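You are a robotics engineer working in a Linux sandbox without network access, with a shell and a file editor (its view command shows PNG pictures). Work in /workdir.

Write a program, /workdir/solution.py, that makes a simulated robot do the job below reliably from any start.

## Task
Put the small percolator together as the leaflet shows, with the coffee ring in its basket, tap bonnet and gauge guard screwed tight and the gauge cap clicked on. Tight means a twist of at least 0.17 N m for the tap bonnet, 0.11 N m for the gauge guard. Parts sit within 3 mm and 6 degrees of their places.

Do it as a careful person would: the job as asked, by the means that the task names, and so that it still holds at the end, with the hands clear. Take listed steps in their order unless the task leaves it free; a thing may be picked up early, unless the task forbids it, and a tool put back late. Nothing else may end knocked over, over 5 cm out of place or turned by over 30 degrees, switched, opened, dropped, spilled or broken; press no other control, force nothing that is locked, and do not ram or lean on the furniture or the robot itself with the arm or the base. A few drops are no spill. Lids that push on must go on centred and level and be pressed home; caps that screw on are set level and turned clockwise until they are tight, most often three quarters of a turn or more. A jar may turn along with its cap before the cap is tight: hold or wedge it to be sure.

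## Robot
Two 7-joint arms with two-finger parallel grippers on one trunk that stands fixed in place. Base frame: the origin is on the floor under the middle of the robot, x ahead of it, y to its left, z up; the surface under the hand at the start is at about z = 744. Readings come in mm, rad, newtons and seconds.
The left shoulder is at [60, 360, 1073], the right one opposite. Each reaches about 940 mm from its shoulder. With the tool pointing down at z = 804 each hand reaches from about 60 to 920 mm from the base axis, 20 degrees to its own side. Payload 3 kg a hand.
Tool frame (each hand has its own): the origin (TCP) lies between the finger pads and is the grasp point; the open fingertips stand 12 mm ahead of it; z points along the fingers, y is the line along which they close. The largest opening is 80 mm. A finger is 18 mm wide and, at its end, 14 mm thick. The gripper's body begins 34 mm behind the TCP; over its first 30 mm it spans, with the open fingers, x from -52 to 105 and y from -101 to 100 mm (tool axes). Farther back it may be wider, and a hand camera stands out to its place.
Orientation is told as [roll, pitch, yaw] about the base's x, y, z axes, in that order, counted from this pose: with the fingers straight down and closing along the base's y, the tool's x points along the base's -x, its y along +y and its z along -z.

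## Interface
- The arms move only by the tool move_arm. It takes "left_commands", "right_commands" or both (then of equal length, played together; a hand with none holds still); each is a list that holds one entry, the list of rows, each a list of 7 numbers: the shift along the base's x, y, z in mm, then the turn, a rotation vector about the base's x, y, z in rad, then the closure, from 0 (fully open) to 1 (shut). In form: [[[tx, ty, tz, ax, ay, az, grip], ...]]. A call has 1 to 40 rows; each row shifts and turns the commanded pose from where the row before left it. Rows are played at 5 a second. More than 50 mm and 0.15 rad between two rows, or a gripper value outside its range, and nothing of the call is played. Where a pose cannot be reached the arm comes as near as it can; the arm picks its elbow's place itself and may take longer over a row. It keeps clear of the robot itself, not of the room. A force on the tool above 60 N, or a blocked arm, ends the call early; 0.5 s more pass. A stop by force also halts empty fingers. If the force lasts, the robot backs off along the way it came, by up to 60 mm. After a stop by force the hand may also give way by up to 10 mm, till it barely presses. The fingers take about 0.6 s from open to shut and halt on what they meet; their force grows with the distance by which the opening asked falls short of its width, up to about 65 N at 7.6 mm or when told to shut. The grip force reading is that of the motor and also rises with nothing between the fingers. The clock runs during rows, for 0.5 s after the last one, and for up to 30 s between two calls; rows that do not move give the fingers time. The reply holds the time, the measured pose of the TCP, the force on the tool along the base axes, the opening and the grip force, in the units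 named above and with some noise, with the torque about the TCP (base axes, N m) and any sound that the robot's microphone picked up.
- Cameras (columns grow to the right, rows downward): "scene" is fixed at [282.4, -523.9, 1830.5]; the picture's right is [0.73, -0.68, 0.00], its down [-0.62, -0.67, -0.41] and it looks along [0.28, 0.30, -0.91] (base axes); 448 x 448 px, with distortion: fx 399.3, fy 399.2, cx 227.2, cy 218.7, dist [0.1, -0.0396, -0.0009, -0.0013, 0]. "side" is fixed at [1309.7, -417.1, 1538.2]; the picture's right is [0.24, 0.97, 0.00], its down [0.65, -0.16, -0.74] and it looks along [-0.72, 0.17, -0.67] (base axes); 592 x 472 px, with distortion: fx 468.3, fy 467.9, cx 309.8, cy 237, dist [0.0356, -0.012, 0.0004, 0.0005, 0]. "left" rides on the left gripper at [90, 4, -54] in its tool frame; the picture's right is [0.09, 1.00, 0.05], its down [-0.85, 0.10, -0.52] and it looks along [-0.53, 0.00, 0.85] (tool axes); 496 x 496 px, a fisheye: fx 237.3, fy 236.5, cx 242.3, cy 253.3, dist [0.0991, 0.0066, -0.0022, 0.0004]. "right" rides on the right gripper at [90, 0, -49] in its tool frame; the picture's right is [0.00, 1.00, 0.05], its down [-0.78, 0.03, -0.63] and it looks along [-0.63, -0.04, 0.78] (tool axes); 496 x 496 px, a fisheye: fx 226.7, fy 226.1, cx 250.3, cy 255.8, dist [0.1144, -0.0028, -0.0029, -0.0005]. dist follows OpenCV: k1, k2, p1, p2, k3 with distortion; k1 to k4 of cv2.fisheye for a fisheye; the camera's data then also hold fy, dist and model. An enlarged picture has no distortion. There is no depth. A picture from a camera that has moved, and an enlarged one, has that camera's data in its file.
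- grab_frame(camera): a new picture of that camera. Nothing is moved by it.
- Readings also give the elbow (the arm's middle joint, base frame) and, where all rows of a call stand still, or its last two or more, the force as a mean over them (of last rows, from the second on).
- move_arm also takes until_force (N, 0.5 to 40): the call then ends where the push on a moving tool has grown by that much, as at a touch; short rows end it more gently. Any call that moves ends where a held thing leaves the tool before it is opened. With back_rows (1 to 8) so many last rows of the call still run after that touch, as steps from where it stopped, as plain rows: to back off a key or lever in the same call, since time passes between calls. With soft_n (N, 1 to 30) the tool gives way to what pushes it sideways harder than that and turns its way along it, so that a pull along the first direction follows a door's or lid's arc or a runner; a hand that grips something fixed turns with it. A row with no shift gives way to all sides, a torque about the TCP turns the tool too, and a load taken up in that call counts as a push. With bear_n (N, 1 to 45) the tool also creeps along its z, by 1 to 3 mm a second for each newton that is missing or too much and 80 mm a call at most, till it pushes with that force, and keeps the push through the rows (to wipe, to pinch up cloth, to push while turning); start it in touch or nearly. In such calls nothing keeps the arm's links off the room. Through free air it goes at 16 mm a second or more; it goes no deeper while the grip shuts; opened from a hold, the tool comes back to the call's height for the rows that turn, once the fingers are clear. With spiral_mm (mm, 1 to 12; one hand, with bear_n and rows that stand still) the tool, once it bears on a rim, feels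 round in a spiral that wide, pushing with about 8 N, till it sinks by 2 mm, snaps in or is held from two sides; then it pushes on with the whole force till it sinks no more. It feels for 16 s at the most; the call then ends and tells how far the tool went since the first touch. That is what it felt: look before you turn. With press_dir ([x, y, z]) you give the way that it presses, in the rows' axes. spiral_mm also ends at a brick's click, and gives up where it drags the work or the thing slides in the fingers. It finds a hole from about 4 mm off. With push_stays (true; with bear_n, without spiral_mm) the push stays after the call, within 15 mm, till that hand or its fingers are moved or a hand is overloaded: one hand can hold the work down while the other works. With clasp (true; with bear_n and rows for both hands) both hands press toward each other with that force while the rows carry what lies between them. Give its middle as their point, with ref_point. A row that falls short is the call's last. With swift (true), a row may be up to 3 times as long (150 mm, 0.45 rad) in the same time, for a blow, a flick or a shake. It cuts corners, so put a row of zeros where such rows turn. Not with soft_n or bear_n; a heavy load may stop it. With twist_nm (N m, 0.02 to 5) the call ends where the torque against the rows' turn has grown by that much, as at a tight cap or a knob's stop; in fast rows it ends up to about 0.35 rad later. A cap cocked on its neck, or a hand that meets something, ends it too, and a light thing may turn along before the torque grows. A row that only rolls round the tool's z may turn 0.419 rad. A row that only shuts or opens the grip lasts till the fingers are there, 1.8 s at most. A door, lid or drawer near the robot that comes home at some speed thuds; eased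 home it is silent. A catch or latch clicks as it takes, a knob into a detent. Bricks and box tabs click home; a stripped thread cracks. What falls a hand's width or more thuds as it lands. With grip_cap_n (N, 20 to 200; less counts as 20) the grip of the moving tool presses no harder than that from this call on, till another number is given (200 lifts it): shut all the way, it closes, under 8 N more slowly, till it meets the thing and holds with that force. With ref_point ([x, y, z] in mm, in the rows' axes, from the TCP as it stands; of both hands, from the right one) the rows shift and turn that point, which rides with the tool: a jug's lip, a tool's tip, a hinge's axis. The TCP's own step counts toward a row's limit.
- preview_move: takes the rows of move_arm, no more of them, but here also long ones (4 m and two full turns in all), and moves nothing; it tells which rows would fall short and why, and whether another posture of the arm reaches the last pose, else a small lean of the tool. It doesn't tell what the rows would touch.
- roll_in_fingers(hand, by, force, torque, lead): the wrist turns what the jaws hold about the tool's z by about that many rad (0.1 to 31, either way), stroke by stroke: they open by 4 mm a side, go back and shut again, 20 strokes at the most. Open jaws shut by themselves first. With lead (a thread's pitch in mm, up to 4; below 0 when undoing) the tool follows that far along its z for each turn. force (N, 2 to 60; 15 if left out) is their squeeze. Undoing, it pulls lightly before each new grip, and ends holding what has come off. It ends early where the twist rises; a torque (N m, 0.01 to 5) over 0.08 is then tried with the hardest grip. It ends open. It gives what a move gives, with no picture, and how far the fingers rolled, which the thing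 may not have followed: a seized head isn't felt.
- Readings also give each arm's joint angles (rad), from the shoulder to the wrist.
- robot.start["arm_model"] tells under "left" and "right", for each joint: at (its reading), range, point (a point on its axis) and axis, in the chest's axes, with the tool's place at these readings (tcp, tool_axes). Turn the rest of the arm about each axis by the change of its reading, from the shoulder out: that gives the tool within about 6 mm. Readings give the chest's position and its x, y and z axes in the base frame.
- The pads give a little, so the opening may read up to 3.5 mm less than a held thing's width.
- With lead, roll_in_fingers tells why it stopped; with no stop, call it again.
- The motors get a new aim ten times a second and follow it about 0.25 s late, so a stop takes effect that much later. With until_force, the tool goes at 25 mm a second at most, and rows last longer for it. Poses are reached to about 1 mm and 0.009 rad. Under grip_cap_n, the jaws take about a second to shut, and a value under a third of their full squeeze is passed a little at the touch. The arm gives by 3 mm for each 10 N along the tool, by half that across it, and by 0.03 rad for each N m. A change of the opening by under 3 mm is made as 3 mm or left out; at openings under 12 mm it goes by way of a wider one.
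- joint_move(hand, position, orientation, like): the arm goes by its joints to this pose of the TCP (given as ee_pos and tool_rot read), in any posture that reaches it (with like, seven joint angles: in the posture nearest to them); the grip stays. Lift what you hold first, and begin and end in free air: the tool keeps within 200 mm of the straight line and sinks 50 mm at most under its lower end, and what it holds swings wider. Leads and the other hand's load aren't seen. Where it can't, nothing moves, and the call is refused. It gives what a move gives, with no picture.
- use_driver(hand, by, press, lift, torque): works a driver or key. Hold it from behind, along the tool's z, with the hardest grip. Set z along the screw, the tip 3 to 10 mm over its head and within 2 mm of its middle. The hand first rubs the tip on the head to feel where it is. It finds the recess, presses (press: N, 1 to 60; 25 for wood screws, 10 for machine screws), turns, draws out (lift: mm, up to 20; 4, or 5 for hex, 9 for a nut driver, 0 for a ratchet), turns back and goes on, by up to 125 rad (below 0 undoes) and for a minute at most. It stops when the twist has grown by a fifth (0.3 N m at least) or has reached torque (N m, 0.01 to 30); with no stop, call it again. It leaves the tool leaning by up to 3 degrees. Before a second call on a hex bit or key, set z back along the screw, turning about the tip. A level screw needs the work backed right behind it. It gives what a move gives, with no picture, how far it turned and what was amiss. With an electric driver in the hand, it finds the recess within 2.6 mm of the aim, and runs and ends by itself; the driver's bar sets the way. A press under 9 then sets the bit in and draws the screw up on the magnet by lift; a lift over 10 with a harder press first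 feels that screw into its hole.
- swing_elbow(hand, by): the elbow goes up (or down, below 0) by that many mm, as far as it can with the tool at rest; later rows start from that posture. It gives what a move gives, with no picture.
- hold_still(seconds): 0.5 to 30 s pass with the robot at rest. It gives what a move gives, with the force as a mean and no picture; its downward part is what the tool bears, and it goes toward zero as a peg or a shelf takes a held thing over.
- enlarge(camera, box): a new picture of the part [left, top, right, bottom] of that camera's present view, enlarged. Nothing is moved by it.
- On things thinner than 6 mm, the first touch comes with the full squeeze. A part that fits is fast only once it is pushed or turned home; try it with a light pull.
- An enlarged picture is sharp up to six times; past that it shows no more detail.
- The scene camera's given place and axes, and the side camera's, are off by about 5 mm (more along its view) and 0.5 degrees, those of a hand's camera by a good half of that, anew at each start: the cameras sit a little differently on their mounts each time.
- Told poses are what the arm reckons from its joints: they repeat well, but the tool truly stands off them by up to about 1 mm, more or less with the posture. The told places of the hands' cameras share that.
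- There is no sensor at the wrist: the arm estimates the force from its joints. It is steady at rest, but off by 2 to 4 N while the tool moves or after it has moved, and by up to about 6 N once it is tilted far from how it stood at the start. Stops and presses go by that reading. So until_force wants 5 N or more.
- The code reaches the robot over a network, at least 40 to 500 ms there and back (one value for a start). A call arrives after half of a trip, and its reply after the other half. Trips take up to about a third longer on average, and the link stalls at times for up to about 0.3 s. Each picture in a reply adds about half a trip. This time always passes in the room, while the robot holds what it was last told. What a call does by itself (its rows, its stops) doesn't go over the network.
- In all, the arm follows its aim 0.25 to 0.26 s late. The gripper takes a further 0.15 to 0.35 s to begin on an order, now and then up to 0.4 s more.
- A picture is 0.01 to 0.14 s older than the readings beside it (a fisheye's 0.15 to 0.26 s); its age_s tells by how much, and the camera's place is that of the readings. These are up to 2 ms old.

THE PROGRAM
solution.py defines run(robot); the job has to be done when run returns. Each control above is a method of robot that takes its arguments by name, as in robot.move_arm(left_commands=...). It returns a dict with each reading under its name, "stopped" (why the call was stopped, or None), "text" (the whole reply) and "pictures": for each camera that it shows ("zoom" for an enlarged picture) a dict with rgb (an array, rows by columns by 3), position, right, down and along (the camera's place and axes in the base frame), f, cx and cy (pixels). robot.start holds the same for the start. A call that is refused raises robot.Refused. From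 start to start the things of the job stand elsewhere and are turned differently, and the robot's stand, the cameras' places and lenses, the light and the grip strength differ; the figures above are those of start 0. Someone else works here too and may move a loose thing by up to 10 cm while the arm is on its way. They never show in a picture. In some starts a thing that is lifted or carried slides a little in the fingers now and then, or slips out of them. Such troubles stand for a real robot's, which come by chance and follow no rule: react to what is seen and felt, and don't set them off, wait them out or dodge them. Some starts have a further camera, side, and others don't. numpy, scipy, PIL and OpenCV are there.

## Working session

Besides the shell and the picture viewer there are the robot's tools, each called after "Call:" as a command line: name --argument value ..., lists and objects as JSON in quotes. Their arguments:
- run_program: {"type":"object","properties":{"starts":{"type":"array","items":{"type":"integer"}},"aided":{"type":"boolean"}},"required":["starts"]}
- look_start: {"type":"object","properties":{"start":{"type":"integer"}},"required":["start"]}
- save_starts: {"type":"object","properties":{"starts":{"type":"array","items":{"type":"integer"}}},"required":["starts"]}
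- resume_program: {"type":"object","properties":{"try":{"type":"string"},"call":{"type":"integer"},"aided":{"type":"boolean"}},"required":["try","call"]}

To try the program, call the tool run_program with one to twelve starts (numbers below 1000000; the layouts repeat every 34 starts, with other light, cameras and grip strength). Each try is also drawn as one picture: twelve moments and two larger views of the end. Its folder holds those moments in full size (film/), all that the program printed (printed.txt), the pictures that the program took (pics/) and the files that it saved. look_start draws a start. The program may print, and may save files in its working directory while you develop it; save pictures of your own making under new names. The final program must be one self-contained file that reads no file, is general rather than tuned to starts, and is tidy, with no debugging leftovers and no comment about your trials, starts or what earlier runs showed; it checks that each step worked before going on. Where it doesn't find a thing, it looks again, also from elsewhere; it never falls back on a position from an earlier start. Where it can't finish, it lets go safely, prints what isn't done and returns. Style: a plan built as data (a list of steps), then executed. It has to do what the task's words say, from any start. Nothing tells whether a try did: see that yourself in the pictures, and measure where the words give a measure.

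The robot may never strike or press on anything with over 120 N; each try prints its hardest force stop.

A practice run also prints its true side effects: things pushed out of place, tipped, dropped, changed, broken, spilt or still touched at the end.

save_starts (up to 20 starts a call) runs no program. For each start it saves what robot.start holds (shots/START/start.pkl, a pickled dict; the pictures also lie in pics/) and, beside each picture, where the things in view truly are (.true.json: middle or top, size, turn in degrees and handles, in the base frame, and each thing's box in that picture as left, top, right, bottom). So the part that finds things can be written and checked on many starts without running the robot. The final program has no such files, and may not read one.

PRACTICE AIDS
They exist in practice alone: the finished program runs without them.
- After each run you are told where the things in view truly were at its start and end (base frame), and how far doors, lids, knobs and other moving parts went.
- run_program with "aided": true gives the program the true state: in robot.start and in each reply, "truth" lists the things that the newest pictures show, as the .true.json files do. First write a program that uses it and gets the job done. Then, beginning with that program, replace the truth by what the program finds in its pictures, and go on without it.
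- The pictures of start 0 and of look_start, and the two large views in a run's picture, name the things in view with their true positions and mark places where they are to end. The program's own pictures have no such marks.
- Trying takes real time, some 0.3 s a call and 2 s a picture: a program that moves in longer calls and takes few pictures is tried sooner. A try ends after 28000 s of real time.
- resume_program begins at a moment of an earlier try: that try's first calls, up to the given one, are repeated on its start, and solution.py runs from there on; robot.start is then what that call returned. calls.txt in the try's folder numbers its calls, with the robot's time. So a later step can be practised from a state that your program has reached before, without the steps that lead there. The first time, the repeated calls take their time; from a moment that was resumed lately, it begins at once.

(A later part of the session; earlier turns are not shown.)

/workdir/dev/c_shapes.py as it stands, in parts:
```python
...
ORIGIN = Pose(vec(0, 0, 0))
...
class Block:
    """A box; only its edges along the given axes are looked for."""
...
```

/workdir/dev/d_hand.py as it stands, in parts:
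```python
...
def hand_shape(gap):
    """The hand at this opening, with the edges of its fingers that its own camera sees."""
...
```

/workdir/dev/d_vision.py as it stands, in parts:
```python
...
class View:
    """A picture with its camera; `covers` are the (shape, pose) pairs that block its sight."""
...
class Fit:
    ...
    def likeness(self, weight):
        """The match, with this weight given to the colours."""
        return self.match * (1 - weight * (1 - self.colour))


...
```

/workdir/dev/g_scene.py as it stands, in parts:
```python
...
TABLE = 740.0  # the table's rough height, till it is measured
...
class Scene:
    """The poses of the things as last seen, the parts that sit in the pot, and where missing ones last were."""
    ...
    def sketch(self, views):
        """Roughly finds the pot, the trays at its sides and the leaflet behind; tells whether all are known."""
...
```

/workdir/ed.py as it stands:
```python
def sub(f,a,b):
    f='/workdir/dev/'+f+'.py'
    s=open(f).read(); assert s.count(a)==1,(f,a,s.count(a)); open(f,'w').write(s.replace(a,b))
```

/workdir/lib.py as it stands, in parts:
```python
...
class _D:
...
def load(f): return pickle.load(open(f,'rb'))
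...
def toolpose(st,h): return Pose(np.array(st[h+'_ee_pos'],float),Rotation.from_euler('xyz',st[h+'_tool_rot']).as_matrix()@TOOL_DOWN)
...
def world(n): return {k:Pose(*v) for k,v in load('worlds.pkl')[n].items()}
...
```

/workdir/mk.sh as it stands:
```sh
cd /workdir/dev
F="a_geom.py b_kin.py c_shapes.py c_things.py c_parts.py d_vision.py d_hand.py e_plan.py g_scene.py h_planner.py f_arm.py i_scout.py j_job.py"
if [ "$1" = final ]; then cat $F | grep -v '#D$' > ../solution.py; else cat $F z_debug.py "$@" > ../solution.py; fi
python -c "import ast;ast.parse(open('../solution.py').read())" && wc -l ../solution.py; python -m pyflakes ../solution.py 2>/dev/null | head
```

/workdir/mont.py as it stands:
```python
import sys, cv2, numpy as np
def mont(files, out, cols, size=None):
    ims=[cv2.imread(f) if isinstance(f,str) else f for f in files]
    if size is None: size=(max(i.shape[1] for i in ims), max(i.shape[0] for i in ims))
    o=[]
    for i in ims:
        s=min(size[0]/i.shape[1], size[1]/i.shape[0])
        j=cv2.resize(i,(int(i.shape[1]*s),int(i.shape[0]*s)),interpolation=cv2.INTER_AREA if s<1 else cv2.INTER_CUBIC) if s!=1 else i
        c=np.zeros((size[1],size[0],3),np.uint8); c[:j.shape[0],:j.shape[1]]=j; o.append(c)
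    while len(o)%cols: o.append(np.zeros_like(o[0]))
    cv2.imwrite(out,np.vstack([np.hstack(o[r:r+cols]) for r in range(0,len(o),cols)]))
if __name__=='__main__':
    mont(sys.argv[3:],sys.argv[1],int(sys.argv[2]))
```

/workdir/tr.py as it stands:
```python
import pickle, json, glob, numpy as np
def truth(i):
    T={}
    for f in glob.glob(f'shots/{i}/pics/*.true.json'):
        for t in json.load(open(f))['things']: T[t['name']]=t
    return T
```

Call:
run_program --starts '[75,65,52,53,97,66,40,35,36,48,50,55]' --aided true

```text
start 75: the program ran to its end; ended at 4 s after 8 calls; force stops 0; side effects: none; picture: runs/041_start75/film.png
truly, at the start (base frame, mm): pump stem middle [748.0, -145.0, 823.0], turned -103.0 degrees; stem spring middle [835.0, -59.0, 752.0], turned -8.0 degrees; coffee basket middle [764.0, -1.0, 772.0], turned -95.0 degrees; coffee filter ring middle [591.0, -499.0, 757.0], turned -47.0 degrees; spreader plate middle [615.0, -89.0, 756.0], turned 150.0 degrees; percolator lid middle [611.0, -676.0, 771.0], turned -126.0 degrees; tap seat cup middle [804.0, 108.0, 763.0], turned -15.0 degrees; tap spring middle [557.0, 80.0, 751.0], turned 144.0 degrees; sight tube middle [671.0, -530.0, 811.0], turned -161.0 degrees; tap bonnet middle [666.0, 31.0, 764.0], turned -13.0 degrees; gauge guard middle [744.0, -579.0, 810.0], turned -23.0 degrees; gauge cap middle [478.0, -603.0, 760.0], turned 69.0 degrees; small percolator middle [720.0, -358.0, 856.0], turned -61.0 degrees; lid tray middle [606.0, -609.0, 756.0], turned -123.0 degrees; basket tray middle [683.0, -40.0, 750.0], turned -105.0 degrees
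truly, at the end (base frame, mm): pump stem middle [748.0, -145.0, 823.0], turned -103.0 degrees; stem spring middle [835.0, -59.0, 752.0], turned -8.0 degrees; coffee basket middle [764.0, -1.0, 772.0], turned -95.0 degrees; coffee filter ring middle [591.0, -499.0, 757.0], turned -47.0 degrees; spreader plate middle [615.0, -89.0, 756.0], turned 150.0 degrees; percolator lid middle [611.0, -676.0, 771.0], turned -126.0 degrees; tap seat cup middle [804.0, 108.0, 763.0], turned -15.0 degrees; tap spring middle [557.0, 80.0, 751.0], turned 144.0 degrees; sight tube middle [671.0, -530.0, 811.0], turned -161.0 degrees; tap bonnet middle [666.0, 31.0, 764.0], turned -13.0 degrees; gauge guard middle [744.0, -579.0, 810.0], turned -23.0 degrees; gauge cap middle [478.0, -603.0, 760.0], turned 69.0 degrees; small percolator middle [720.0, -358.0, 856.0], turned -61.0 degrees; lid tray middle [606.0, -609.0, 756.0], turned -123.0 degrees; basket tray middle [683.0, -40.0, 750.0], turned -105.0 degrees
Traceback (most recent call last):
  File "solution.py", line 2144, in run
    try: _run(robot)
         ~~~~^^^^^^^
  File "solution.py", line 2065, in run
    getattr(job, action)(*details)
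    ~~~~~~~~~~~~~~~~~~~~^^^^^^^^^^
  File "solution.py", line 1500, in survey
    if scene.sketch(views):
       ~~~~~~~~~~~~^^^^^^^
  File "solution.py", line 1045, in sketch
    guesses = self.guesses(name, views, self.poses[beside].p[:2] + way, 280, STANDING, 4)
  File "solution.py", line 1075, in guesses
    return scan(shape, places, poses, views, 0.6 * step, count)
  File "solution.py", line 738, in scan
    known[key] = points[some], tangents[some]
                 ~~~~~~^^^^^^
IndexError: index 0 is out of bounds for axis 0 with size 0

start 65: the program ran to its end; ended at 4 s after 8 calls; force stops 0; side effects: none; picture: runs/041_start65/film.png
truly, at the start (base frame, mm): pump stem middle [785.0, -127.0, 820.0], turned -90.0 degrees; stem spring middle [630.0, 112.0, 753.0], turned -97.0 degrees; coffee basket middle [789.0, 7.0, 770.0], turned 129.0 degrees; coffee filter ring middle [506.0, -553.0, 754.0], turned 143.0 degrees; spreader plate middle [643.0, -67.0, 753.0], turned 56.0 degrees; percolator lid middle [612.0, -670.0, 769.0], turned -71.0 degrees; tap seat cup middle [862.0, -108.0, 761.0], turned 94.0 degrees; tap spring middle [735.0, -71.0, 752.0], turned -138.0 degrees; sight tube middle [593.0, -526.0, 809.0], turned 122.0 degrees; tap bonnet middle [621.0, 63.0, 773.0], turned -121.0 degrees; gauge guard middle [688.0, -531.0, 808.0], turned -21.0 degrees; gauge cap middle [488.0, -687.0, 757.0], turned -10.0 degrees; small percolator middle [637.0, -310.0, 854.0], turned -110.0 degrees; basket tray middle [717.0, -24.0, 747.0], turned -103.0 degrees; lid tray middle [580.0, -622.0, 753.0], turned -95.0 degrees
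truly, at the end (base frame, mm): pump stem middle [785.0, -127.0, 820.0], turned -90.0 degrees; stem spring middle [630.0, 112.0, 753.0], turned -97.0 degrees; coffee basket middle [789.0, 7.0, 770.0], turned 129.0 degrees; coffee filter ring middle [506.0, -553.0, 754.0], turned 143.0 degrees; spreader plate middle [643.0, -67.0, 753.0], turned 56.0 degrees; percolator lid middle [612.0, -670.0, 769.0], turned -71.0 degrees; tap seat cup middle [862.0, -108.0, 761.0], turned 94.0 degrees; tap spring middle [735.0, -71.0, 752.0], turned -138.0 degrees; sight tube middle [593.0, -526.0, 809.0], turned 122.0 degrees; tap bonnet middle [621.0, 63.0, 773.0], turned -121.0 degrees; gauge guard middle [688.0, -531.0, 808.0], turned -21.0 degrees; gauge cap middle [488.0, -687.0, 757.0], turned -10.0 degrees; small percolator middle [637.0, -310.0, 854.0], turned -110.0 degrees; basket tray middle [717.0, -24.0, 747.0], turned -103.0 degrees; lid tray middle [580.0, -622.0, 753.0], turned -95.0 degrees
Traceback (most recent call last):
  File "solution.py", line 2144, in run
    try: _run(robot)
         ~~~~^^^^^^^
  File "solution.py", line 2065, in run
    getattr(job, action)(*details)
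    ~~~~~~~~~~~~~~~~~~~~^^^^^^^^^^
  File "solution.py", line 1500, in survey
    if scene.sketch(views):
       ~~~~~~~~~~~~^^^^^^^
  File "solution.py", line 1045, in sketch
    guesses = self.guesses(name, views, self.poses[beside].p[:2] + way, 280, STANDING, 4)
  File "solution.py", line 1075, in guesses
    return scan(shape, places, poses, views, 0.6 * step, count)
  File "solution.py", line 738, in scan
    known[key] = points[some], tangents[some]
                 ~~~~~~^^^^^^
IndexError: index 0 is out of bounds for axis 0 with size 0

start 52: the program ran to its end; ended at 5 s after 7 calls; force stops 0; side effects: none; picture: runs/041_start52/film.png
truly, at the start (base frame, mm): pump stem middle [757.0, 156.0, 826.0], turned 112.0 degrees; stem spring middle [607.0, 302.0, 759.0], turned -150.0 degrees; coffee basket middle [709.0, 289.0, 776.0], turned 103.0 degrees; coffee filter ring middle [516.0, -355.0, 760.0], turned -59.0 degrees; spreader plate middle [604.0, 180.0, 759.0], turned 44.0 degrees; percolator lid middle [645.0, -439.0, 775.0], turned -22.0 degrees; tap seat cup middle [693.0, 169.0, 770.0], turned -52.0 degrees; tap spring middle [492.0, 239.0, 754.0], turned -29.0 degrees; sight tube middle [601.0, -295.0, 815.0], turned -4.0 degrees; tap bonnet middle [542.0, 348.0, 769.0], turned 25.0 degrees; gauge guard middle [687.0, -295.0, 814.0], turned 111.0 degrees; gauge cap middle [479.0, -473.0, 763.0], turned -161.0 degrees; basket tray middle [665.0, 239.0, 753.0], turned -89.0 degrees; small percolator middle [621.0, -86.0, 860.0], turned -143.0 degrees; lid tray middle [592.0, -399.0, 759.0], turned -87.0 degrees
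truly, at the end (base frame, mm): pump stem middle [757.0, 156.0, 826.0], turned 112.0 degrees; stem spring middle [607.0, 302.0, 759.0], turned -150.0 degrees; coffee basket middle [709.0, 289.0, 776.0], turned 103.0 degrees; coffee filter ring middle [516.0, -355.0, 760.0], turned -59.0 degrees; spreader plate middle [604.0, 180.0, 759.0], turned 44.0 degrees; percolator lid middle [645.0, -439.0, 775.0], turned -22.0 degrees; tap seat cup middle [693.0, 169.0, 770.0], turned -52.0 degrees; tap spring middle [492.0, 239.0, 754.0], turned -29.0 degrees; sight tube middle [601.0, -295.0, 815.0], turned -4.0 degrees; tap bonnet middle [542.0, 348.0, 769.0], turned 25.0 degrees; gauge guard middle [687.0, -295.0, 814.0], turned 111.0 degrees; gauge cap middle [479.0, -473.0, 763.0], turned -161.0 degrees; basket tray middle [665.0, 239.0, 753.0], turned -89.0 degrees; small percolator middle [621.0, -86.0, 860.0], turned -143.0 degrees; lid tray middle [592.0, -399.0, 759.0], turned -87.0 degrees
Traceback (most recent call last):
  File "solution.py", line 2144, in run
    try: _run(robot)
         ~~~~^^^^^^^
  File "solution.py", line 2065, in run
    getattr(job, action)(*details)
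    ~~~~~~~~~~~~~~~~~~~~^^^^^^^^^^
  File "solution.py", line 1500, in survey
    if scene.sketch(views):
       ~~~~~~~~~~~~^^^^^^^
  File "solution.py", line 1045, in sketch
    guesses = self.guesses(name, views, self.poses[beside].p[:2] + way, 280, STANDING, 4)
  File "solution.py", line 1075, in guesses
    return scan(shape, places, poses, views, 0.6 * step, count)
  File "solution.py", line 738, in scan
    known[key] = points[some], tangents[some]
                 ~~~~~~^^^^^^
IndexError: index 0 is out of bounds for axis 0 with size 0

start 53: the program ran to its end; ended at 3 s after 7 calls; force stops 0; side effects: none; picture: runs/041_start53/film.png
truly, at the start (base frame, mm): pump stem middle [794.0, 68.0, 812.0], turned 96.0 degrees; stem spring middle [738.0, -5.0, 745.0], turned 95.0 degrees; coffee basket middle [714.0, 171.0, 761.0], turned -76.0 degrees; coffee filter ring middle [606.0, -471.0, 746.0], turned -18.0 degrees; spreader plate middle [626.0, 31.0, 745.0], turned 170.0 degrees; percolator lid middle [745.0, -563.0, 760.0], turned -177.0 degrees; tap seat cup middle [831.0, 208.0, 752.0], turned 95.0 degrees; tap spring middle [603.0, 160.0, 744.0], turned 128.0 degrees; sight tube middle [679.0, -417.0, 800.0], turned -16.0 degrees; tap bonnet middle [552.0, 179.0, 765.0], turned -104.0 degrees; gauge guard middle [778.0, -407.0, 799.0], turned 105.0 degrees; gauge cap middle [602.0, -615.0, 749.0], turned -76.0 degrees; small percolator middle [678.0, -182.0, 845.0], turned -111.0 degrees; basket tray middle [673.0, 102.0, 739.0], turned -85.0 degrees; lid tray middle [688.0, -516.0, 745.0], turned -84.0 degrees
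truly, at the end (base frame, mm): pump stem middle [794.0, 68.0, 812.0], turned 96.0 degrees; stem spring middle [738.0, -5.0, 745.0], turned 95.0 degrees; coffee basket middle [714.0, 171.0, 761.0], turned -76.0 degrees; coffee filter ring middle [606.0, -471.0, 746.0], turned -18.0 degrees; spreader plate middle [626.0, 31.0, 745.0], turned 170.0 degrees; percolator lid middle [745.0, -563.0, 760.0], turned -177.0 degrees; tap seat cup middle [831.0, 208.0, 752.0], turned 95.0 degrees; tap spring middle [603.0, 160.0, 744.0], turned 128.0 degrees; sight tube middle [679.0, -417.0, 800.0], turned -16.0 degrees; tap bonnet middle [552.0, 179.0, 765.0], turned -104.0 degrees; gauge guard middle [778.0, -407.0, 799.0], turned 105.0 degrees; gauge cap middle [602.0, -615.0, 749.0], turned -76.0 degrees; small percolator middle [678.0, -182.0, 845.0], turned -111.0 degrees; basket tray middle [673.0, 102.0, 739.0], turned -85.0 degrees
Traceback (most recent call last):
  File "solution.py", line 2144, in run
    try: _run(robot)
         ~~~~^^^^^^^
  File "solution.py", line 2065, in run
    getattr(job, action)(*details)
    ~~~~~~~~~~~~~~~~~~~~^^^^^^^^^^
  File "solution.py", line 1500, in survey
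    if scene.sketch(views):
       ~~~~~~~~~~~~^^^^^^^
  File "solution.py", line 1045, in sketch
    guesses = self.guesses(name, views, self.poses[beside].p[:2] + way, 280, STANDING, 4)
  File "solution.py", line 1075, in guesses
    return scan(shape, places, poses, views, 0.6 * step, count)
  File "solution.py", line 738, in scan
    known[key] = points[some], tangents[some]
                 ~~~~~~^^^^^^
IndexError: index 0 is out of bounds for axis 0 with size 0

start 97: the program ran to its end; ended at 5 s after 7 calls; force stops 0; side effects: none; picture: runs/041_start97/film.png
truly, at the start (base frame, mm): pump stem middle [800.0, -126.0, 823.0], turned 124.0 degrees; stem spring middle [715.0, -186.0, 756.0], turned 3.0 degrees; coffee basket middle [785.0, -4.0, 772.0], turned 70.0 degrees; coffee filter ring middle [473.0, -596.0, 757.0], turned -122.0 degrees; spreader plate middle [633.0, -85.0, 756.0], turned -111.0 degrees; percolator lid middle [599.0, -680.0, 771.0], turned 119.0 degrees; tap seat cup middle [671.0, 48.0, 767.0], turned -138.0 degrees; tap spring middle [602.0, 0.0, 755.0], turned 131.0 degrees; sight tube middle [560.0, -561.0, 811.0], turned -34.0 degrees; tap bonnet middle [628.0, 59.0, 764.0], turned -54.0 degrees; gauge guard middle [670.0, -553.0, 810.0], turned -95.0 degrees; gauge cap middle [420.0, -764.0, 760.0], turned 63.0 degrees; basket tray middle [703.0, -59.0, 750.0], turned -100.0 degrees; small percolator middle [637.0, -356.0, 856.0], turned -111.0 degrees
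truly, at the end (base frame, mm): pump stem middle [800.0, -126.0, 823.0], turned 124.0 degrees; stem spring middle [715.0, -186.0, 756.0], turned 3.0 degrees; coffee basket middle [785.0, -4.0, 772.0], turned 70.0 degrees; coffee filter ring middle [473.0, -596.0, 757.0], turned -122.0 degrees; spreader plate middle [633.0, -85.0, 756.0], turned -111.0 degrees; percolator lid middle [599.0, -680.0, 771.0], turned 119.0 degrees; tap seat cup middle [671.0, 48.0, 767.0], turned -138.0 degrees; tap spring middle [602.0, 0.0, 755.0], turned 131.0 degrees; sight tube middle [560.0, -561.0, 811.0], turned -34.0 degrees; tap bonnet middle [628.0, 59.0, 764.0], turned -54.0 degrees; gauge guard middle [670.0, -553.0, 810.0], turned -95.0 degrees; gauge cap middle [420.0, -764.0, 760.0], turned 63.0 degrees; small percolator middle [637.0, -356.0, 856.0], turned -111.0 degrees; basket tray middle [703.0, -59.0, 750.0], turned -100.0 degrees
Traceback (most recent call last):
  File "solution.py", line 2144, in run
    try: _run(robot)
         ~~~~^^^^^^^
  File "solution.py", line 2065, in run
    getattr(job, action)(*details)
    ~~~~~~~~~~~~~~~~~~~~^^^^^^^^^^
  File "solution.py", line 1500, in survey
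    if scene.sketch(views):
       ~~~~~~~~~~~~^^^^^^^
  File "solution.py", line 1045, in sketch
    guesses = self.guesses(name, views, self.poses[beside].p[:2] + way, 280, STANDING, 4)
  File "solution.py", line 1075, in guesses
    return scan(shape, places, poses, views, 0.6 * step, count)
  File "solution.py", line 738, in scan
    known[key] = points[some], tangents[some]
                 ~~~~~~^^^^^^
IndexError: index 0 is out of bounds for axis 0 with size 0

start 66: the program ran to its end; ended at 5 s after 8 calls; force stops 0; side effects: none; picture: runs/041_start66/film.png
truly, at the start (base frame, mm): pump stem middle [584.0, 100.0, 828.0], turned -160.0 degrees; stem spring middle [607.0, 163.0, 761.0], turned 4.0 degrees; coffee basket middle [592.0, 272.0, 777.0], turned -50.0 degrees; coffee filter ring middle [436.0, -298.0, 762.0], turned -69.0 degrees; spreader plate middle [472.0, 188.0, 761.0], turned 149.0 degrees; percolator lid middle [539.0, -420.0, 776.0], turned -107.0 degrees; tap seat cup middle [560.0, 162.0, 772.0], turned -166.0 degrees; tap spring middle [447.0, 368.0, 760.0], turned 103.0 degrees; sight tube middle [528.0, -303.0, 816.0], turned 122.0 degrees; tap bonnet middle [456.0, 322.0, 781.0], turned 51.0 degrees; gauge guard middle [601.0, -288.0, 815.0], turned -122.0 degrees; gauge cap middle [377.0, -488.0, 765.0], turned -136.0 degrees; small percolator middle [535.0, -71.0, 861.0], turned -85.0 degrees; basket tray middle [538.0, 226.0, 755.0], turned -98.0 degrees; lid tray middle [498.0, -384.0, 761.0], turned -92.0 degrees
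truly, at the end (base frame, mm): pump stem middle [584.0, 100.0, 828.0], turned -160.0 degrees; stem spring middle [607.0, 163.0, 761.0], turned 4.0 degrees; coffee basket middle [592.0, 272.0, 777.0], turned -50.0 degrees; coffee filter ring middle [436.0, -298.0, 762.0], turned -69.0 degrees; spreader plate middle [472.0, 188.0, 761.0], turned 149.0 degrees; percolator lid middle [539.0, -420.0, 776.0], turned -107.0 degrees; tap seat cup middle [560.0, 162.0, 772.0], turned -166.0 degrees; tap spring middle [447.0, 368.0, 760.0], turned 103.0 degrees; sight tube middle [528.0, -303.0, 816.0], turned 122.0 degrees; tap bonnet middle [456.0, 322.0, 781.0], turned 51.0 degrees; gauge guard middle [601.0, -288.0, 815.0], turned -122.0 degrees; gauge cap middle [377.0, -488.0, 765.0], turned -136.0 degrees; small percolator middle [535.0, -71.0, 861.0], turned -85.0 degrees; basket tray middle [538.0, 226.0, 755.0], turned -98.0 degrees; lid tray middle [498.0, -384.0, 761.0], turned -92.0 degrees
Traceback (most recent call last):
  File "solution.py", line 2144, in run
    try: _run(robot)
         ~~~~^^^^^^^
  File "solution.py", line 2065, in run
    getattr(job, action)(*details)
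    ~~~~~~~~~~~~~~~~~~~~^^^^^^^^^^
  File "solution.py", line 1500, in survey
    if scene.sketch(views):
       ~~~~~~~~~~~~^^^^^^^
  File "solution.py", line 1045, in sketch
    guesses = self.guesses(name, views, self.poses[beside].p[:2] + way, 280, STANDING, 4)
  File "solution.py", line 1075, in guesses
    return scan(shape, places, poses, views, 0.6 * step, count)
  File "solution.py", line 738, in scan
    known[key] = points[some], tangents[some]
                 ~~~~~~^^^^^^
IndexError: index 0 is out of bounds for axis 0 with size 0

start 40: the program ran to its end; ended at 3 s after 6 calls; force stops 0; side effects: none; picture: runs/041_start40/film.png
truly, at the start (base frame, mm): pump stem middle [507.0, 113.0, 827.0], turned -102.0 degrees; stem spring middle [589.0, 99.0, 756.0], turned -9.0 degrees; coffee basket middle [489.0, 268.0, 777.0], turned -168.0 degrees; coffee filter ring middle [344.0, -341.0, 761.0], turned -111.0 degrees; spreader plate middle [368.0, 185.0, 760.0], turned 118.0 degrees; percolator lid middle [472.0, -430.0, 776.0], turned -118.0 degrees; tap seat cup middle [607.0, 232.0, 767.0], turned 166.0 degrees; tap spring middle [544.0, 345.0, 755.0], turned -164.0 degrees; sight tube middle [445.0, -294.0, 816.0], turned 22.0 degrees; tap bonnet middle [371.0, 324.0, 769.0], turned 1.0 degrees; gauge guard middle [547.0, -291.0, 815.0], turned 180.0 degrees; gauge cap middle [302.0, -492.0, 764.0], turned -35.0 degrees; small percolator middle [536.0, -104.0, 861.0], turned -115.0 degrees; percolator leaflet middle [792.0, 211.0, 881.0], turned -95.0 degrees; basket tray middle [432.0, 212.0, 754.0], turned -100.0 degrees
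truly, at the end (base frame, mm): pump stem middle [507.0, 113.0, 827.0], turned -102.0 degrees; stem spring middle [589.0, 99.0, 756.0], turned -9.0 degrees; coffee basket middle [489.0, 268.0, 777.0], turned -168.0 degrees; coffee filter ring middle [344.0, -341.0, 761.0], turned -111.0 degrees; spreader plate middle [368.0, 185.0, 760.0], turned 118.0 degrees; percolator lid middle [472.0, -430.0, 776.0], turned -118.0 degrees; tap seat cup middle [607.0, 232.0, 767.0], turned 166.0 degrees; tap spring middle [544.0, 345.0, 755.0], turned -164.0 degrees; sight tube middle [445.0, -294.0, 816.0], turned 22.0 degrees; tap bonnet middle [371.0, 324.0, 769.0], turned 1.0 degrees; gauge guard middle [547.0, -291.0, 815.0], turned 180.0 degrees; gauge cap middle [302.0, -492.0, 764.0], turned -35.0 degrees; small percolator middle [536.0, -104.0, 861.0], turned -115.0 degrees; percolator leaflet middle [792.0, 211.0, 881.0], turned -95.0 degrees; basket tray middle [432.0, 212.0, 754.0], turned -100.0 degrees
Traceback (most recent call last):
  File "solution.py", line 2144, in run
    try: _run(robot)
         ~~~~^^^^^^^
  File "solution.py", line 2065, in run
    getattr(job, action)(*details)
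    ~~~~~~~~~~~~~~~~~~~~^^^^^^^^^^
  File "solution.py", line 1500, in survey
    if scene.sketch(views):
       ~~~~~~~~~~~~^^^^^^^
  File "solution.py", line 1045, in sketch
    guesses = self.guesses(name, views, self.poses[beside].p[:2] + way, 280, STANDING, 4)
  File "solution.py", line 1075, in guesses
    return scan(shape, places, poses, views, 0.6 * step, count)
  File "solution.py", line 738, in scan
    known[key] = points[some], tangents[some]
                 ~~~~~~^^^^^^
IndexError: index 0 is out of bounds for axis 0 with size 0

start 35: the program ran to its end; ended at 4 s after 7 calls; force stops 0; side effects: none; picture: runs/041_start35/film.png
truly, at the start (base frame, mm): pump stem middle [741.0, 71.0, 814.0], turned -160.0 degrees; stem spring middle [679.0, 72.0, 747.0], turned -55.0 degrees; coffee basket middle [755.0, 207.0, 763.0], turned -119.0 degrees; coffee filter ring middle [512.0, -327.0, 748.0], turned -25.0 degrees; spreader plate middle [606.0, 147.0, 747.0], turned 80.0 degrees; percolator lid middle [574.0, -486.0, 762.0], turned -84.0 degrees; tap seat cup middle [642.0, 242.0, 758.0], turned -108.0 degrees; tap spring middle [669.0, 344.0, 742.0], turned 4.0 degrees; sight tube middle [606.0, -336.0, 802.0], turned -15.0 degrees; tap bonnet middle [604.0, 253.0, 767.0], turned 100.0 degrees; gauge guard middle [673.0, -358.0, 801.0], turned 170.0 degrees; gauge cap middle [438.0, -393.0, 751.0], turned 28.0 degrees; small percolator middle [675.0, -131.0, 847.0], turned -54.0 degrees; lid tray middle [547.0, -421.0, 747.0], turned -108.0 degrees; basket tray middle [676.0, 177.0, 741.0], turned -105.0 degrees
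truly, at the end (base frame, mm): pump stem middle [741.0, 71.0, 814.0], turned -160.0 degrees; stem spring middle [679.0, 72.0, 747.0], turned -55.0 degrees; coffee basket middle [755.0, 207.0, 763.0], turned -119.0 degrees; coffee filter ring middle [512.0, -327.0, 748.0], turned -25.0 degrees; spreader plate middle [606.0, 147.0, 747.0], turned 80.0 degrees; percolator lid middle [574.0, -486.0, 762.0], turned -84.0 degrees; tap seat cup middle [642.0, 242.0, 758.0], turned -108.0 degrees; tap spring middle [669.0, 344.0, 742.0], turned 4.0 degrees; sight tube middle [606.0, -336.0, 802.0], turned -15.0 degrees; tap bonnet middle [604.0, 253.0, 767.0], turned 100.0 degrees; gauge guard middle [673.0, -358.0, 801.0], turned 170.0 degrees; gauge cap middle [438.0, -393.0, 751.0], turned 28.0 degrees; small percolator middle [675.0, -131.0, 847.0], turned -54.0 degrees; basket tray middle [676.0, 177.0, 741.0], turned -105.0 degrees; lid tray middle [547.0, -421.0, 747.0], turned -108.0 degrees
Traceback (most recent call last):
  File "solution.py", line 2144, in run
    try: _run(robot)
         ~~~~^^^^^^^
  File "solution.py", line 2065, in run
    getattr(job, action)(*details)
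    ~~~~~~~~~~~~~~~~~~~~^^^^^^^^^^
  File "solution.py", line 1500, in survey
    if scene.sketch(views):
       ~~~~~~~~~~~~^^^^^^^
  File "solution.py", line 1045, in sketch
    guesses = self.guesses(name, views, self.poses[beside].p[:2] + way, 280, STANDING, 4)
  File "solution.py", line 1075, in guesses
    return scan(shape, places, poses, views, 0.6 * step, count)
  File "solution.py", line 738, in scan
    known[key] = points[some], tangents[some]
                 ~~~~~~^^^^^^
IndexError: index 0 is out of bounds for axis 0 with size 0

start 36: the program ran to its end; ended at 4 s after 8 calls; force stops 0; side effects: none; picture: runs/041_start36/film.png
truly, at the start (base frame, mm): pump stem middle [726.0, 351.0, 814.0], turned -11.0 degrees; stem spring middle [667.0, 313.0, 747.0], turned 69.0 degrees; coffee basket middle [634.0, 459.0, 764.0], turned 100.0 degrees; coffee filter ring middle [657.0, -127.0, 748.0], turned -145.0 degrees; spreader plate middle [577.0, 293.0, 747.0], turned -1.0 degrees; percolator lid middle [779.0, -212.0, 763.0], turned -64.0 degrees; tap seat cup middle [484.0, 444.0, 758.0], turned 75.0 degrees; tap spring middle [657.0, 360.0, 746.0], turned 168.0 degrees; sight tube middle [761.0, -104.0, 803.0], turned 63.0 degrees; tap bonnet middle [478.0, 372.0, 767.0], turned 90.0 degrees; gauge guard middle [830.0, -77.0, 802.0], turned 168.0 degrees; gauge cap middle [622.0, -253.0, 751.0], turned -85.0 degrees; basket tray middle [605.0, 375.0, 741.0], turned -58.0 degrees
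truly, at the end (base frame, mm): pump stem middle [726.0, 351.0, 814.0], turned -11.0 degrees; stem spring middle [667.0, 313.0, 747.0], turned 69.0 degrees; coffee basket middle [634.0, 459.0, 764.0], turned 100.0 degrees; coffee filter ring middle [657.0, -127.0, 748.0], turned -145.0 degrees; spreader plate middle [577.0, 293.0, 747.0], turned -1.0 degrees; percolator lid middle [779.0, -212.0, 763.0], turned -64.0 degrees; tap seat cup middle [484.0, 444.0, 758.0], turned 75.0 degrees; tap spring middle [657.0, 360.0, 746.0], turned 168.0 degrees; sight tube middle [761.0, -104.0, 803.0], turned 63.0 degrees; tap bonnet middle [478.0, 372.0, 767.0], turned 90.0 degrees; gauge guard middle [830.0, -77.0, 802.0], turned 168.0 degrees; gauge cap middle [622.0, -253.0, 751.0], turned -85.0 degrees; basket tray middle [605.0, 375.0, 741.0], turned -58.0 degrees
Traceback (most recent call last):
  File "solution.py", line 2144, in run
    try: _run(robot)
         ~~~~^^^^^^^
  File "solution.py", line 2065, in run
    getattr(job, action)(*details)
    ~~~~~~~~~~~~~~~~~~~~^^^^^^^^^^
  File "solution.py", line 1500, in survey
    if scene.sketch(views):
       ~~~~~~~~~~~~^^^^^^^
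  File "solution.py", line 1045, in sketch
    guesses = self.guesses(name, views, self.poses[beside].p[:2] + way, 280, STANDING, 4)
  File "solution.py", line 1075, in guesses
    return scan(shape, places, poses, views, 0.6 * step, count)
  File "solution.py", line 738, in scan
    known[key] = points[some], tangents[some]
                 ~~~~~~^^^^^^
IndexError: index 0 is out of bounds for axis 0 with size 0

start 48: the program ran to its end; ended at 3 s after 7 calls; force stops 0; side effects: none; picture: runs/041_start48/film.png
truly, at the start (base frame, mm): pump stem middle [570.0, 200.0, 821.0], turned -84.0 degrees; stem spring middle [603.0, 199.0, 754.0], turned 131.0 degrees; coffee basket middle [507.0, 321.0, 771.0], turned -167.0 degrees; coffee filter ring middle [488.0, -237.0, 755.0], turned 163.0 degrees; spreader plate middle [424.0, 182.0, 754.0], turned -165.0 degrees; percolator lid middle [630.0, -339.0, 770.0], turned 32.0 degrees; tap seat cup middle [519.0, 202.0, 765.0], turned 114.0 degrees; tap spring middle [393.0, 84.0, 749.0], turned 125.0 degrees; sight tube middle [602.0, -214.0, 810.0], turned -107.0 degrees; tap bonnet middle [396.0, 301.0, 762.0], turned 104.0 degrees; gauge guard middle [636.0, -195.0, 809.0], turned 24.0 degrees; gauge cap middle [459.0, -315.0, 758.0], turned 10.0 degrees; percolator leaflet middle [845.0, 307.0, 875.0], turned -76.0 degrees; basket tray middle [462.0, 261.0, 748.0], turned -77.0 degrees; small percolator middle [616.0, 3.0, 855.0], turned -36.0 degrees; lid tray middle [573.0, -295.0, 754.0], turned -85.0 degrees
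truly, at the end (base frame, mm): pump stem middle [570.0, 200.0, 821.0], turned -84.0 degrees; stem spring middle [603.0, 199.0, 754.0], turned 131.0 degrees; coffee basket middle [507.0, 321.0, 771.0], turned -167.0 degrees; coffee filter ring middle [488.0, -237.0, 755.0], turned 163.0 degrees; spreader plate middle [424.0, 182.0, 754.0], turned -165.0 degrees; percolator lid middle [630.0, -339.0, 770.0], turned 32.0 degrees; tap seat cup middle [519.0, 202.0, 765.0], turned 114.0 degrees; tap spring middle [393.0, 84.0, 749.0], turned 125.0 degrees; sight tube middle [602.0, -214.0, 810.0], turned -107.0 degrees; tap bonnet middle [396.0, 301.0, 762.0], turned 104.0 degrees; gauge guard middle [636.0, -195.0, 809.0], turned 24.0 degrees; gauge cap middle [459.0, -315.0, 758.0], turned 10.0 degrees; percolator leaflet middle [845.0, 307.0, 875.0], turned -76.0 degrees; small percolator middle [616.0, 3.0, 855.0], turned -36.0 degrees; basket tray middle [462.0, 261.0, 748.0], turned -77.0 degrees; lid tray middle [573.0, -295.0, 754.0], turned -85.0 degrees
Traceback (most recent call last):
  File "solution.py", line 2144, in run
    try: _run(robot)
         ~~~~^^^^^^^
  File "solution.py", line 2065, in run
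    getattr(job, action)(*details)
    ~~~~~~~~~~~~~~~~~~~~^^^^^^^^^^
  File "solution.py", line 1500, in survey
    if scene.sketch(views):
       ~~~~~~~~~~~~^^^^^^^
  File "solution.py", line 1045, in sketch
    guesses = self.guesses(name, views, self.poses[beside].p[:2] + way, 280, STANDING, 4)
  File "solution.py", line 1075, in guesses
    return scan(shape, places, poses, views, 0.6 * step, count)
  File "solution.py", line 738, in scan
    known[key] = points[some], tangents[some]
                 ~~~~~~^^^^^^
IndexError: index 0 is out of bounds for axis 0 with size 0

start 50: the program ran to its end; ended at 1 s after 6 calls; force stops 0; side effects: none; picture: runs/041_start50/film.png
truly, at the start (base frame, mm): pump stem middle [549.0, 118.0, 822.0], turned -55.0 degrees; stem spring middle [382.0, 234.0, 755.0], turned -76.0 degrees; coffee basket middle [483.0, 268.0, 772.0], turned 99.0 degrees; coffee filter ring middle [440.0, -320.0, 756.0], turned 51.0 degrees; spreader plate middle [400.0, 136.0, 755.0], turned -35.0 degrees; percolator lid middle [585.0, -396.0, 771.0], turned 84.0 degrees; tap seat cup middle [391.0, 288.0, 766.0], turned 30.0 degrees; tap spring middle [341.0, 243.0, 754.0], turned 33.0 degrees; sight tube middle [535.0, -271.0, 811.0], turned 27.0 degrees; tap bonnet middle [344.0, 281.0, 763.0], turned -176.0 degrees; gauge guard middle [625.0, -270.0, 810.0], turned 145.0 degrees; gauge cap middle [420.0, -484.0, 759.0], turned -104.0 degrees; small percolator middle [581.0, -81.0, 856.0], turned -96.0 degrees; percolator leaflet middle [793.0, 253.0, 876.0], turned -93.0 degrees; basket tray middle [451.0, 193.0, 749.0], turned -84.0 degrees
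truly, at the end (base frame, mm): pump stem middle [549.0, 118.0, 822.0], turned -55.0 degrees; stem spring middle [382.0, 234.0, 755.0], turned -76.0 degrees; coffee basket middle [483.0, 268.0, 772.0], turned 99.0 degrees; coffee filter ring middle [440.0, -320.0, 756.0], turned 51.0 degrees; spreader plate middle [400.0, 136.0, 755.0], turned -35.0 degrees; percolator lid middle [585.0, -396.0, 771.0], turned 84.0 degrees; tap seat cup middle [391.0, 288.0, 766.0], turned 30.0 degrees; tap spring middle [341.0, 243.0, 754.0], turned 33.0 degrees; sight tube middle [535.0, -271.0, 811.0], turned 27.0 degrees; tap bonnet middle [344.0, 281.0, 763.0], turned -176.0 degrees; gauge guard middle [625.0, -270.0, 810.0], turned 145.0 degrees; gauge cap middle [420.0, -484.0, 759.0], turned -104.0 degrees; small percolator middle [581.0, -81.0, 856.0], turned -96.0 degrees; percolator leaflet middle [793.0, 253.0, 876.0], turned -93.0 degrees; basket tray middle [451.0, 193.0, 749.0], turned -84.0 degrees
Traceback (most recent call last):
  File "solution.py", line 2144, in run
    try: _run(robot)
         ~~~~^^^^^^^
  File "solution.py", line 2065, in run
    getattr(job, action)(*details)
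    ~~~~~~~~~~~~~~~~~~~~^^^^^^^^^^
  File "solution.py", line 1500, in survey
    if scene.sketch(views):
       ~~~~~~~~~~~~^^^^^^^
  File "solution.py", line 1045, in sketch
    guesses = self.guesses(name, views, self.poses[beside].p[:2] + way, 280, STANDING, 4)
  File "solution.py", line 1075, in guesses
    return scan(shape, places, poses, views, 0.6 * step, count)
  File "solution.py", line 738, in scan
    known[key] = points[some], tangents[some]
                 ~~~~~~^^^^^^
IndexError: index 0 is out of bounds for axis 0 with size 0

start 55: the program ran to its end; ended at 1 s after 6 calls; force stops 0; side effects: none; picture: runs/041_start55/film.png
truly, at the start (base frame, mm): pump stem middle [852.0, 22.0, 811.0], turned 173.0 degrees; stem spring middle [823.0, 128.0, 744.0], turned -63.0 degrees; coffee basket middle [888.0, 190.0, 760.0], turned 87.0 degrees; coffee filter ring middle [461.0, -232.0, 745.0], turned 180.0 degrees; spreader plate middle [720.0, 147.0, 744.0], turned 120.0 degrees; percolator lid middle [495.0, -403.0, 759.0], turned -58.0 degrees; tap seat cup middle [791.0, 386.0, 751.0], turned 65.0 degrees; tap spring middle [692.0, 299.0, 739.0], turned -106.0 degrees; sight tube middle [553.0, -262.0, 799.0], turned 135.0 degrees; tap bonnet middle [739.0, 306.0, 764.0], turned 30.0 degrees; gauge guard middle [617.0, -323.0, 798.0], turned -141.0 degrees; gauge cap middle [363.0, -314.0, 748.0], turned 35.0 degrees; small percolator middle [666.0, -118.0, 844.0], turned -129.0 degrees; lid tray middle [477.0, -341.0, 744.0], turned -128.0 degrees
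truly, at the end (base frame, mm): pump stem middle [852.0, 22.0, 811.0], turned 173.0 degrees; stem spring middle [823.0, 128.0, 744.0], turned -63.0 degrees; coffee basket middle [888.0, 190.0, 760.0], turned 87.0 degrees; coffee filter ring middle [461.0, -232.0, 745.0], turned 180.0 degrees; spreader plate middle [720.0, 147.0, 744.0], turned 120.0 degrees; percolator lid middle [495.0, -403.0, 759.0], turned -58.0 degrees; tap seat cup middle [791.0, 386.0, 751.0], turned 65.0 degrees; tap spring middle [692.0, 299.0, 739.0], turned -106.0 degrees; sight tube middle [553.0, -262.0, 799.0], turned 135.0 degrees; tap bonnet middle [739.0, 306.0, 764.0], turned 30.0 degrees; gauge guard middle [617.0, -323.0, 798.0], turned -141.0 degrees; gauge cap middle [363.0, -314.0, 748.0], turned 35.0 degrees; small percolator middle [666.0, -118.0, 844.0], turned -129.0 degrees; lid tray middle [477.0, -341.0, 744.0], turned -128.0 degrees
Traceback (most recent call last):
  File "solution.py", line 2144, in run
    try: _run(robot)
         ~~~~^^^^^^^
  File "solution.py", line 2065, in run
    getattr(job, action)(*details)
    ~~~~~~~~~~~~~~~~~~~~^^^^^^^^^^
  File "solution.py", line 1500, in survey
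    if scene.sketch(views):
       ~~~~~~~~~~~~^^^^^^^
  File "solution.py", line 1045, in sketch
    guesses = self.guesses(name, views, self.poses[beside].p[:2] + way, 280, STANDING, 4)
  File "solution.py", line 1075, in guesses
    return scan(shape, places, poses, views, 0.6 * step, count)
  File "solution.py", line 738, in scan
    known[key] = points[some], tangents[some]
                 ~~~~~~^^^^^^
IndexError: index 0 is out of bounds for axis 0 with size 0
```

```bash
cd /workdir && export OMP_NUM_THREADS=1 OPENBLAS_NUM_THREADS=1 && python3 - <<'EOF'
from ed import sub
sub('c_things','Block((136, -127, 0), (138.5, 127, 9.9),','Block((135.5, -127, 0), (137.9, 127, 9.2),')
sub('c_things','(190, 12, 9.9)','(190, 12, 9.2)')
sub('d_vision','''                    some = np.linspace(0, len(points) - 1, 48).astype(int)
                    known[key] = points[some], tangents[some]
                points, tangents = known[key]
''','''                    some = np.linspace(0, len(points) - 1, 48 * bool(len(points))).astype(int)
                    known[key] = points[some], tangents[some]
                points, tangents = known[key]
                if not len(points):
                    continue
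''')
EOF
cat > tsk.py <<'EOF'
from dbg import *
for n in map(int,sys.argv[1:]):
    S=load(f'shots/{n}/start.pkl'); W=world(n)
    V=[View(p,ORIGIN,[(hand_shape(80),toolpose(S,k))] if k in('left','right') else []) for k,p in S['pictures'].items()]
    sc=Scene(TABLE); M=[]
    _D.fit=lambda s,t,nm,f,*a: M.append('%.2f'%f.likeness(1))
    ok=sc.sketch(V)
    print(n,ok,*M,*['%s %s'%(k[:6],(p.p-W[k].p)[:2].round()) for k,p in sc.poses.items() if k in W],flush=True)
EOF
(python3 tsk.py 0 1 2 3 4 5 6 7 > o1.txt &  python3 tsk.py 21 22 27 28 29 31 32 33 > o2.txt; wait; cat o1.txt o2.txt); sh mk.sh
```

```text
2148 ../solution.pyTraceback (most recent call last):
  File "/workdir/tsk.py", line 6, in <module>
    _D.fit=lambda s,t,nm,f,*a: M.append('%.2f'%f.likeness(1))
    ^^
NameError: name '_D' is not defined. Did you mean: 'D'?
Traceback (most recent call last):
  File "/workdir/tsk.py", line 6, in <module>
    _D.fit=lambda s,t,nm,f,*a: M.append('%.2f'%f.likeness(1))
    ^^
NameError: name '_D' is not defined. Did you mean: 'D'?
```

```bash
cd /workdir && export OMP_NUM_THREADS=1 OPENBLAS_NUM_THREADS=1 && sed -i 's/_D.fit/type(D).fit/' tsk.py && (python3 tsk.py 0 1 2 3 4 5 6 7 > o1.txt &  python3 tsk.py 21 22 27 28 29 31 32 33 > o2.txt; wait; cat o1.txt o2.txt | sed 's/  */ /g')
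```

```text
0 True 0.47 0.60 0.71 0.50 percol [-3. 1.] basket [-0. -0.] lid tr [-3. 3.] leafle [ -28. -159.]
1 True 0.46 0.59 0.47 0.47 percol [-3. -1.] basket [-3. -0.] lid tr [-4. -2.] leafle [0. 0.]
2 True 0.29 0.45 0.48 0.45 percol [ 3. -3.] basket [ 2. -0.] lid tr [ 3. -1.] leafle [-2. 2.]
3 True 0.52 0.67 0.64 0.41 percol [ 1. -0.] basket [ 3. -0.] lid tr [ 3. -0.] leafle [-2. -4.]
4 True 0.35 0.64 0.56 0.38 percol [-1. -3.] basket [-1. -5.] lid tr [-1. -4.] leafle [ 7. -0.]
5 True 0.30 0.45 0.57 0.29 percol [-3. 3.] basket [-5. -2.] lid tr [-7. 7.] leafle [ -2. -13.]
6 True 0.32 0.65 0.37 0.35 percol [ 1. -1.] basket [-5. 2.] lid tr [ 0. -7.] leafle [ 2. -3.]
7 True 0.41 0.63 0.70 0.48 percol [-4. -0.] basket [-4. -1.] lid tr [-2. 2.] leafle [-8. -4.]
21 True 0.48 0.67 0.61 0.59 percol [-0. -0.] basket [ 2. -0.] lid tr [-1. 1.] leafle [-2. 4.]
22 True 0.50 0.57 0.65 0.45 percol [-2. -3.] basket [-1. -3.] lid tr [-1. -3.] leafle [ 4. -0.]
27 True 0.45 0.53 0.61 0.45 percol [ 0. -1.] basket [ 0. -1.] lid tr [ 1. -1.] leafle [-2. 5.]
28 True 0.39 0.48 0.57 0.43 percol [-3. -1.] basket [ 0. -1.] lid tr [-0. -3.] leafle [ 1. -3.]
29 True 0.41 0.53 0.49 0.40 percol [ 3. -1.] basket [ 3. -1.] lid tr [ 3. -2.] leafle [1. 3.]
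31 True 0.40 0.59 0.62 0.40 percol [-1. 0.] basket [-0. 1.] lid tr [-1. 3.] leafle [-7. -7.]
32 True 0.37 0.63 0.48 0.42 percol [-0. 1.] basket [-1. -0.] lid tr [2. 2.] leafle [-2. 1.]
33 True 0.39 0.61 0.50 0.36 percol [ 4. -1.] basket [3. 1.] lid tr [ 4. -3.] leafle [ 8. -2.]
```

```bash
cd /workdir && grep -l leaflet shots/0/*.json shots/0/pics/*.json shots/34/pics/*.json 2>/dev/null; grep -h SCENE runs/*_start0/log.txt | grep -o "leaflet \[[^]]*\]" | tail -3; python3 -c "
from lib import *
print(world(0)['leaflet'].p, world(0)['basket tray'].p)"
```

```text
[931.01  80.65 744.03] [658.  59. 744.]grep: runs/*_start0/log.txt: No such file or directory
```

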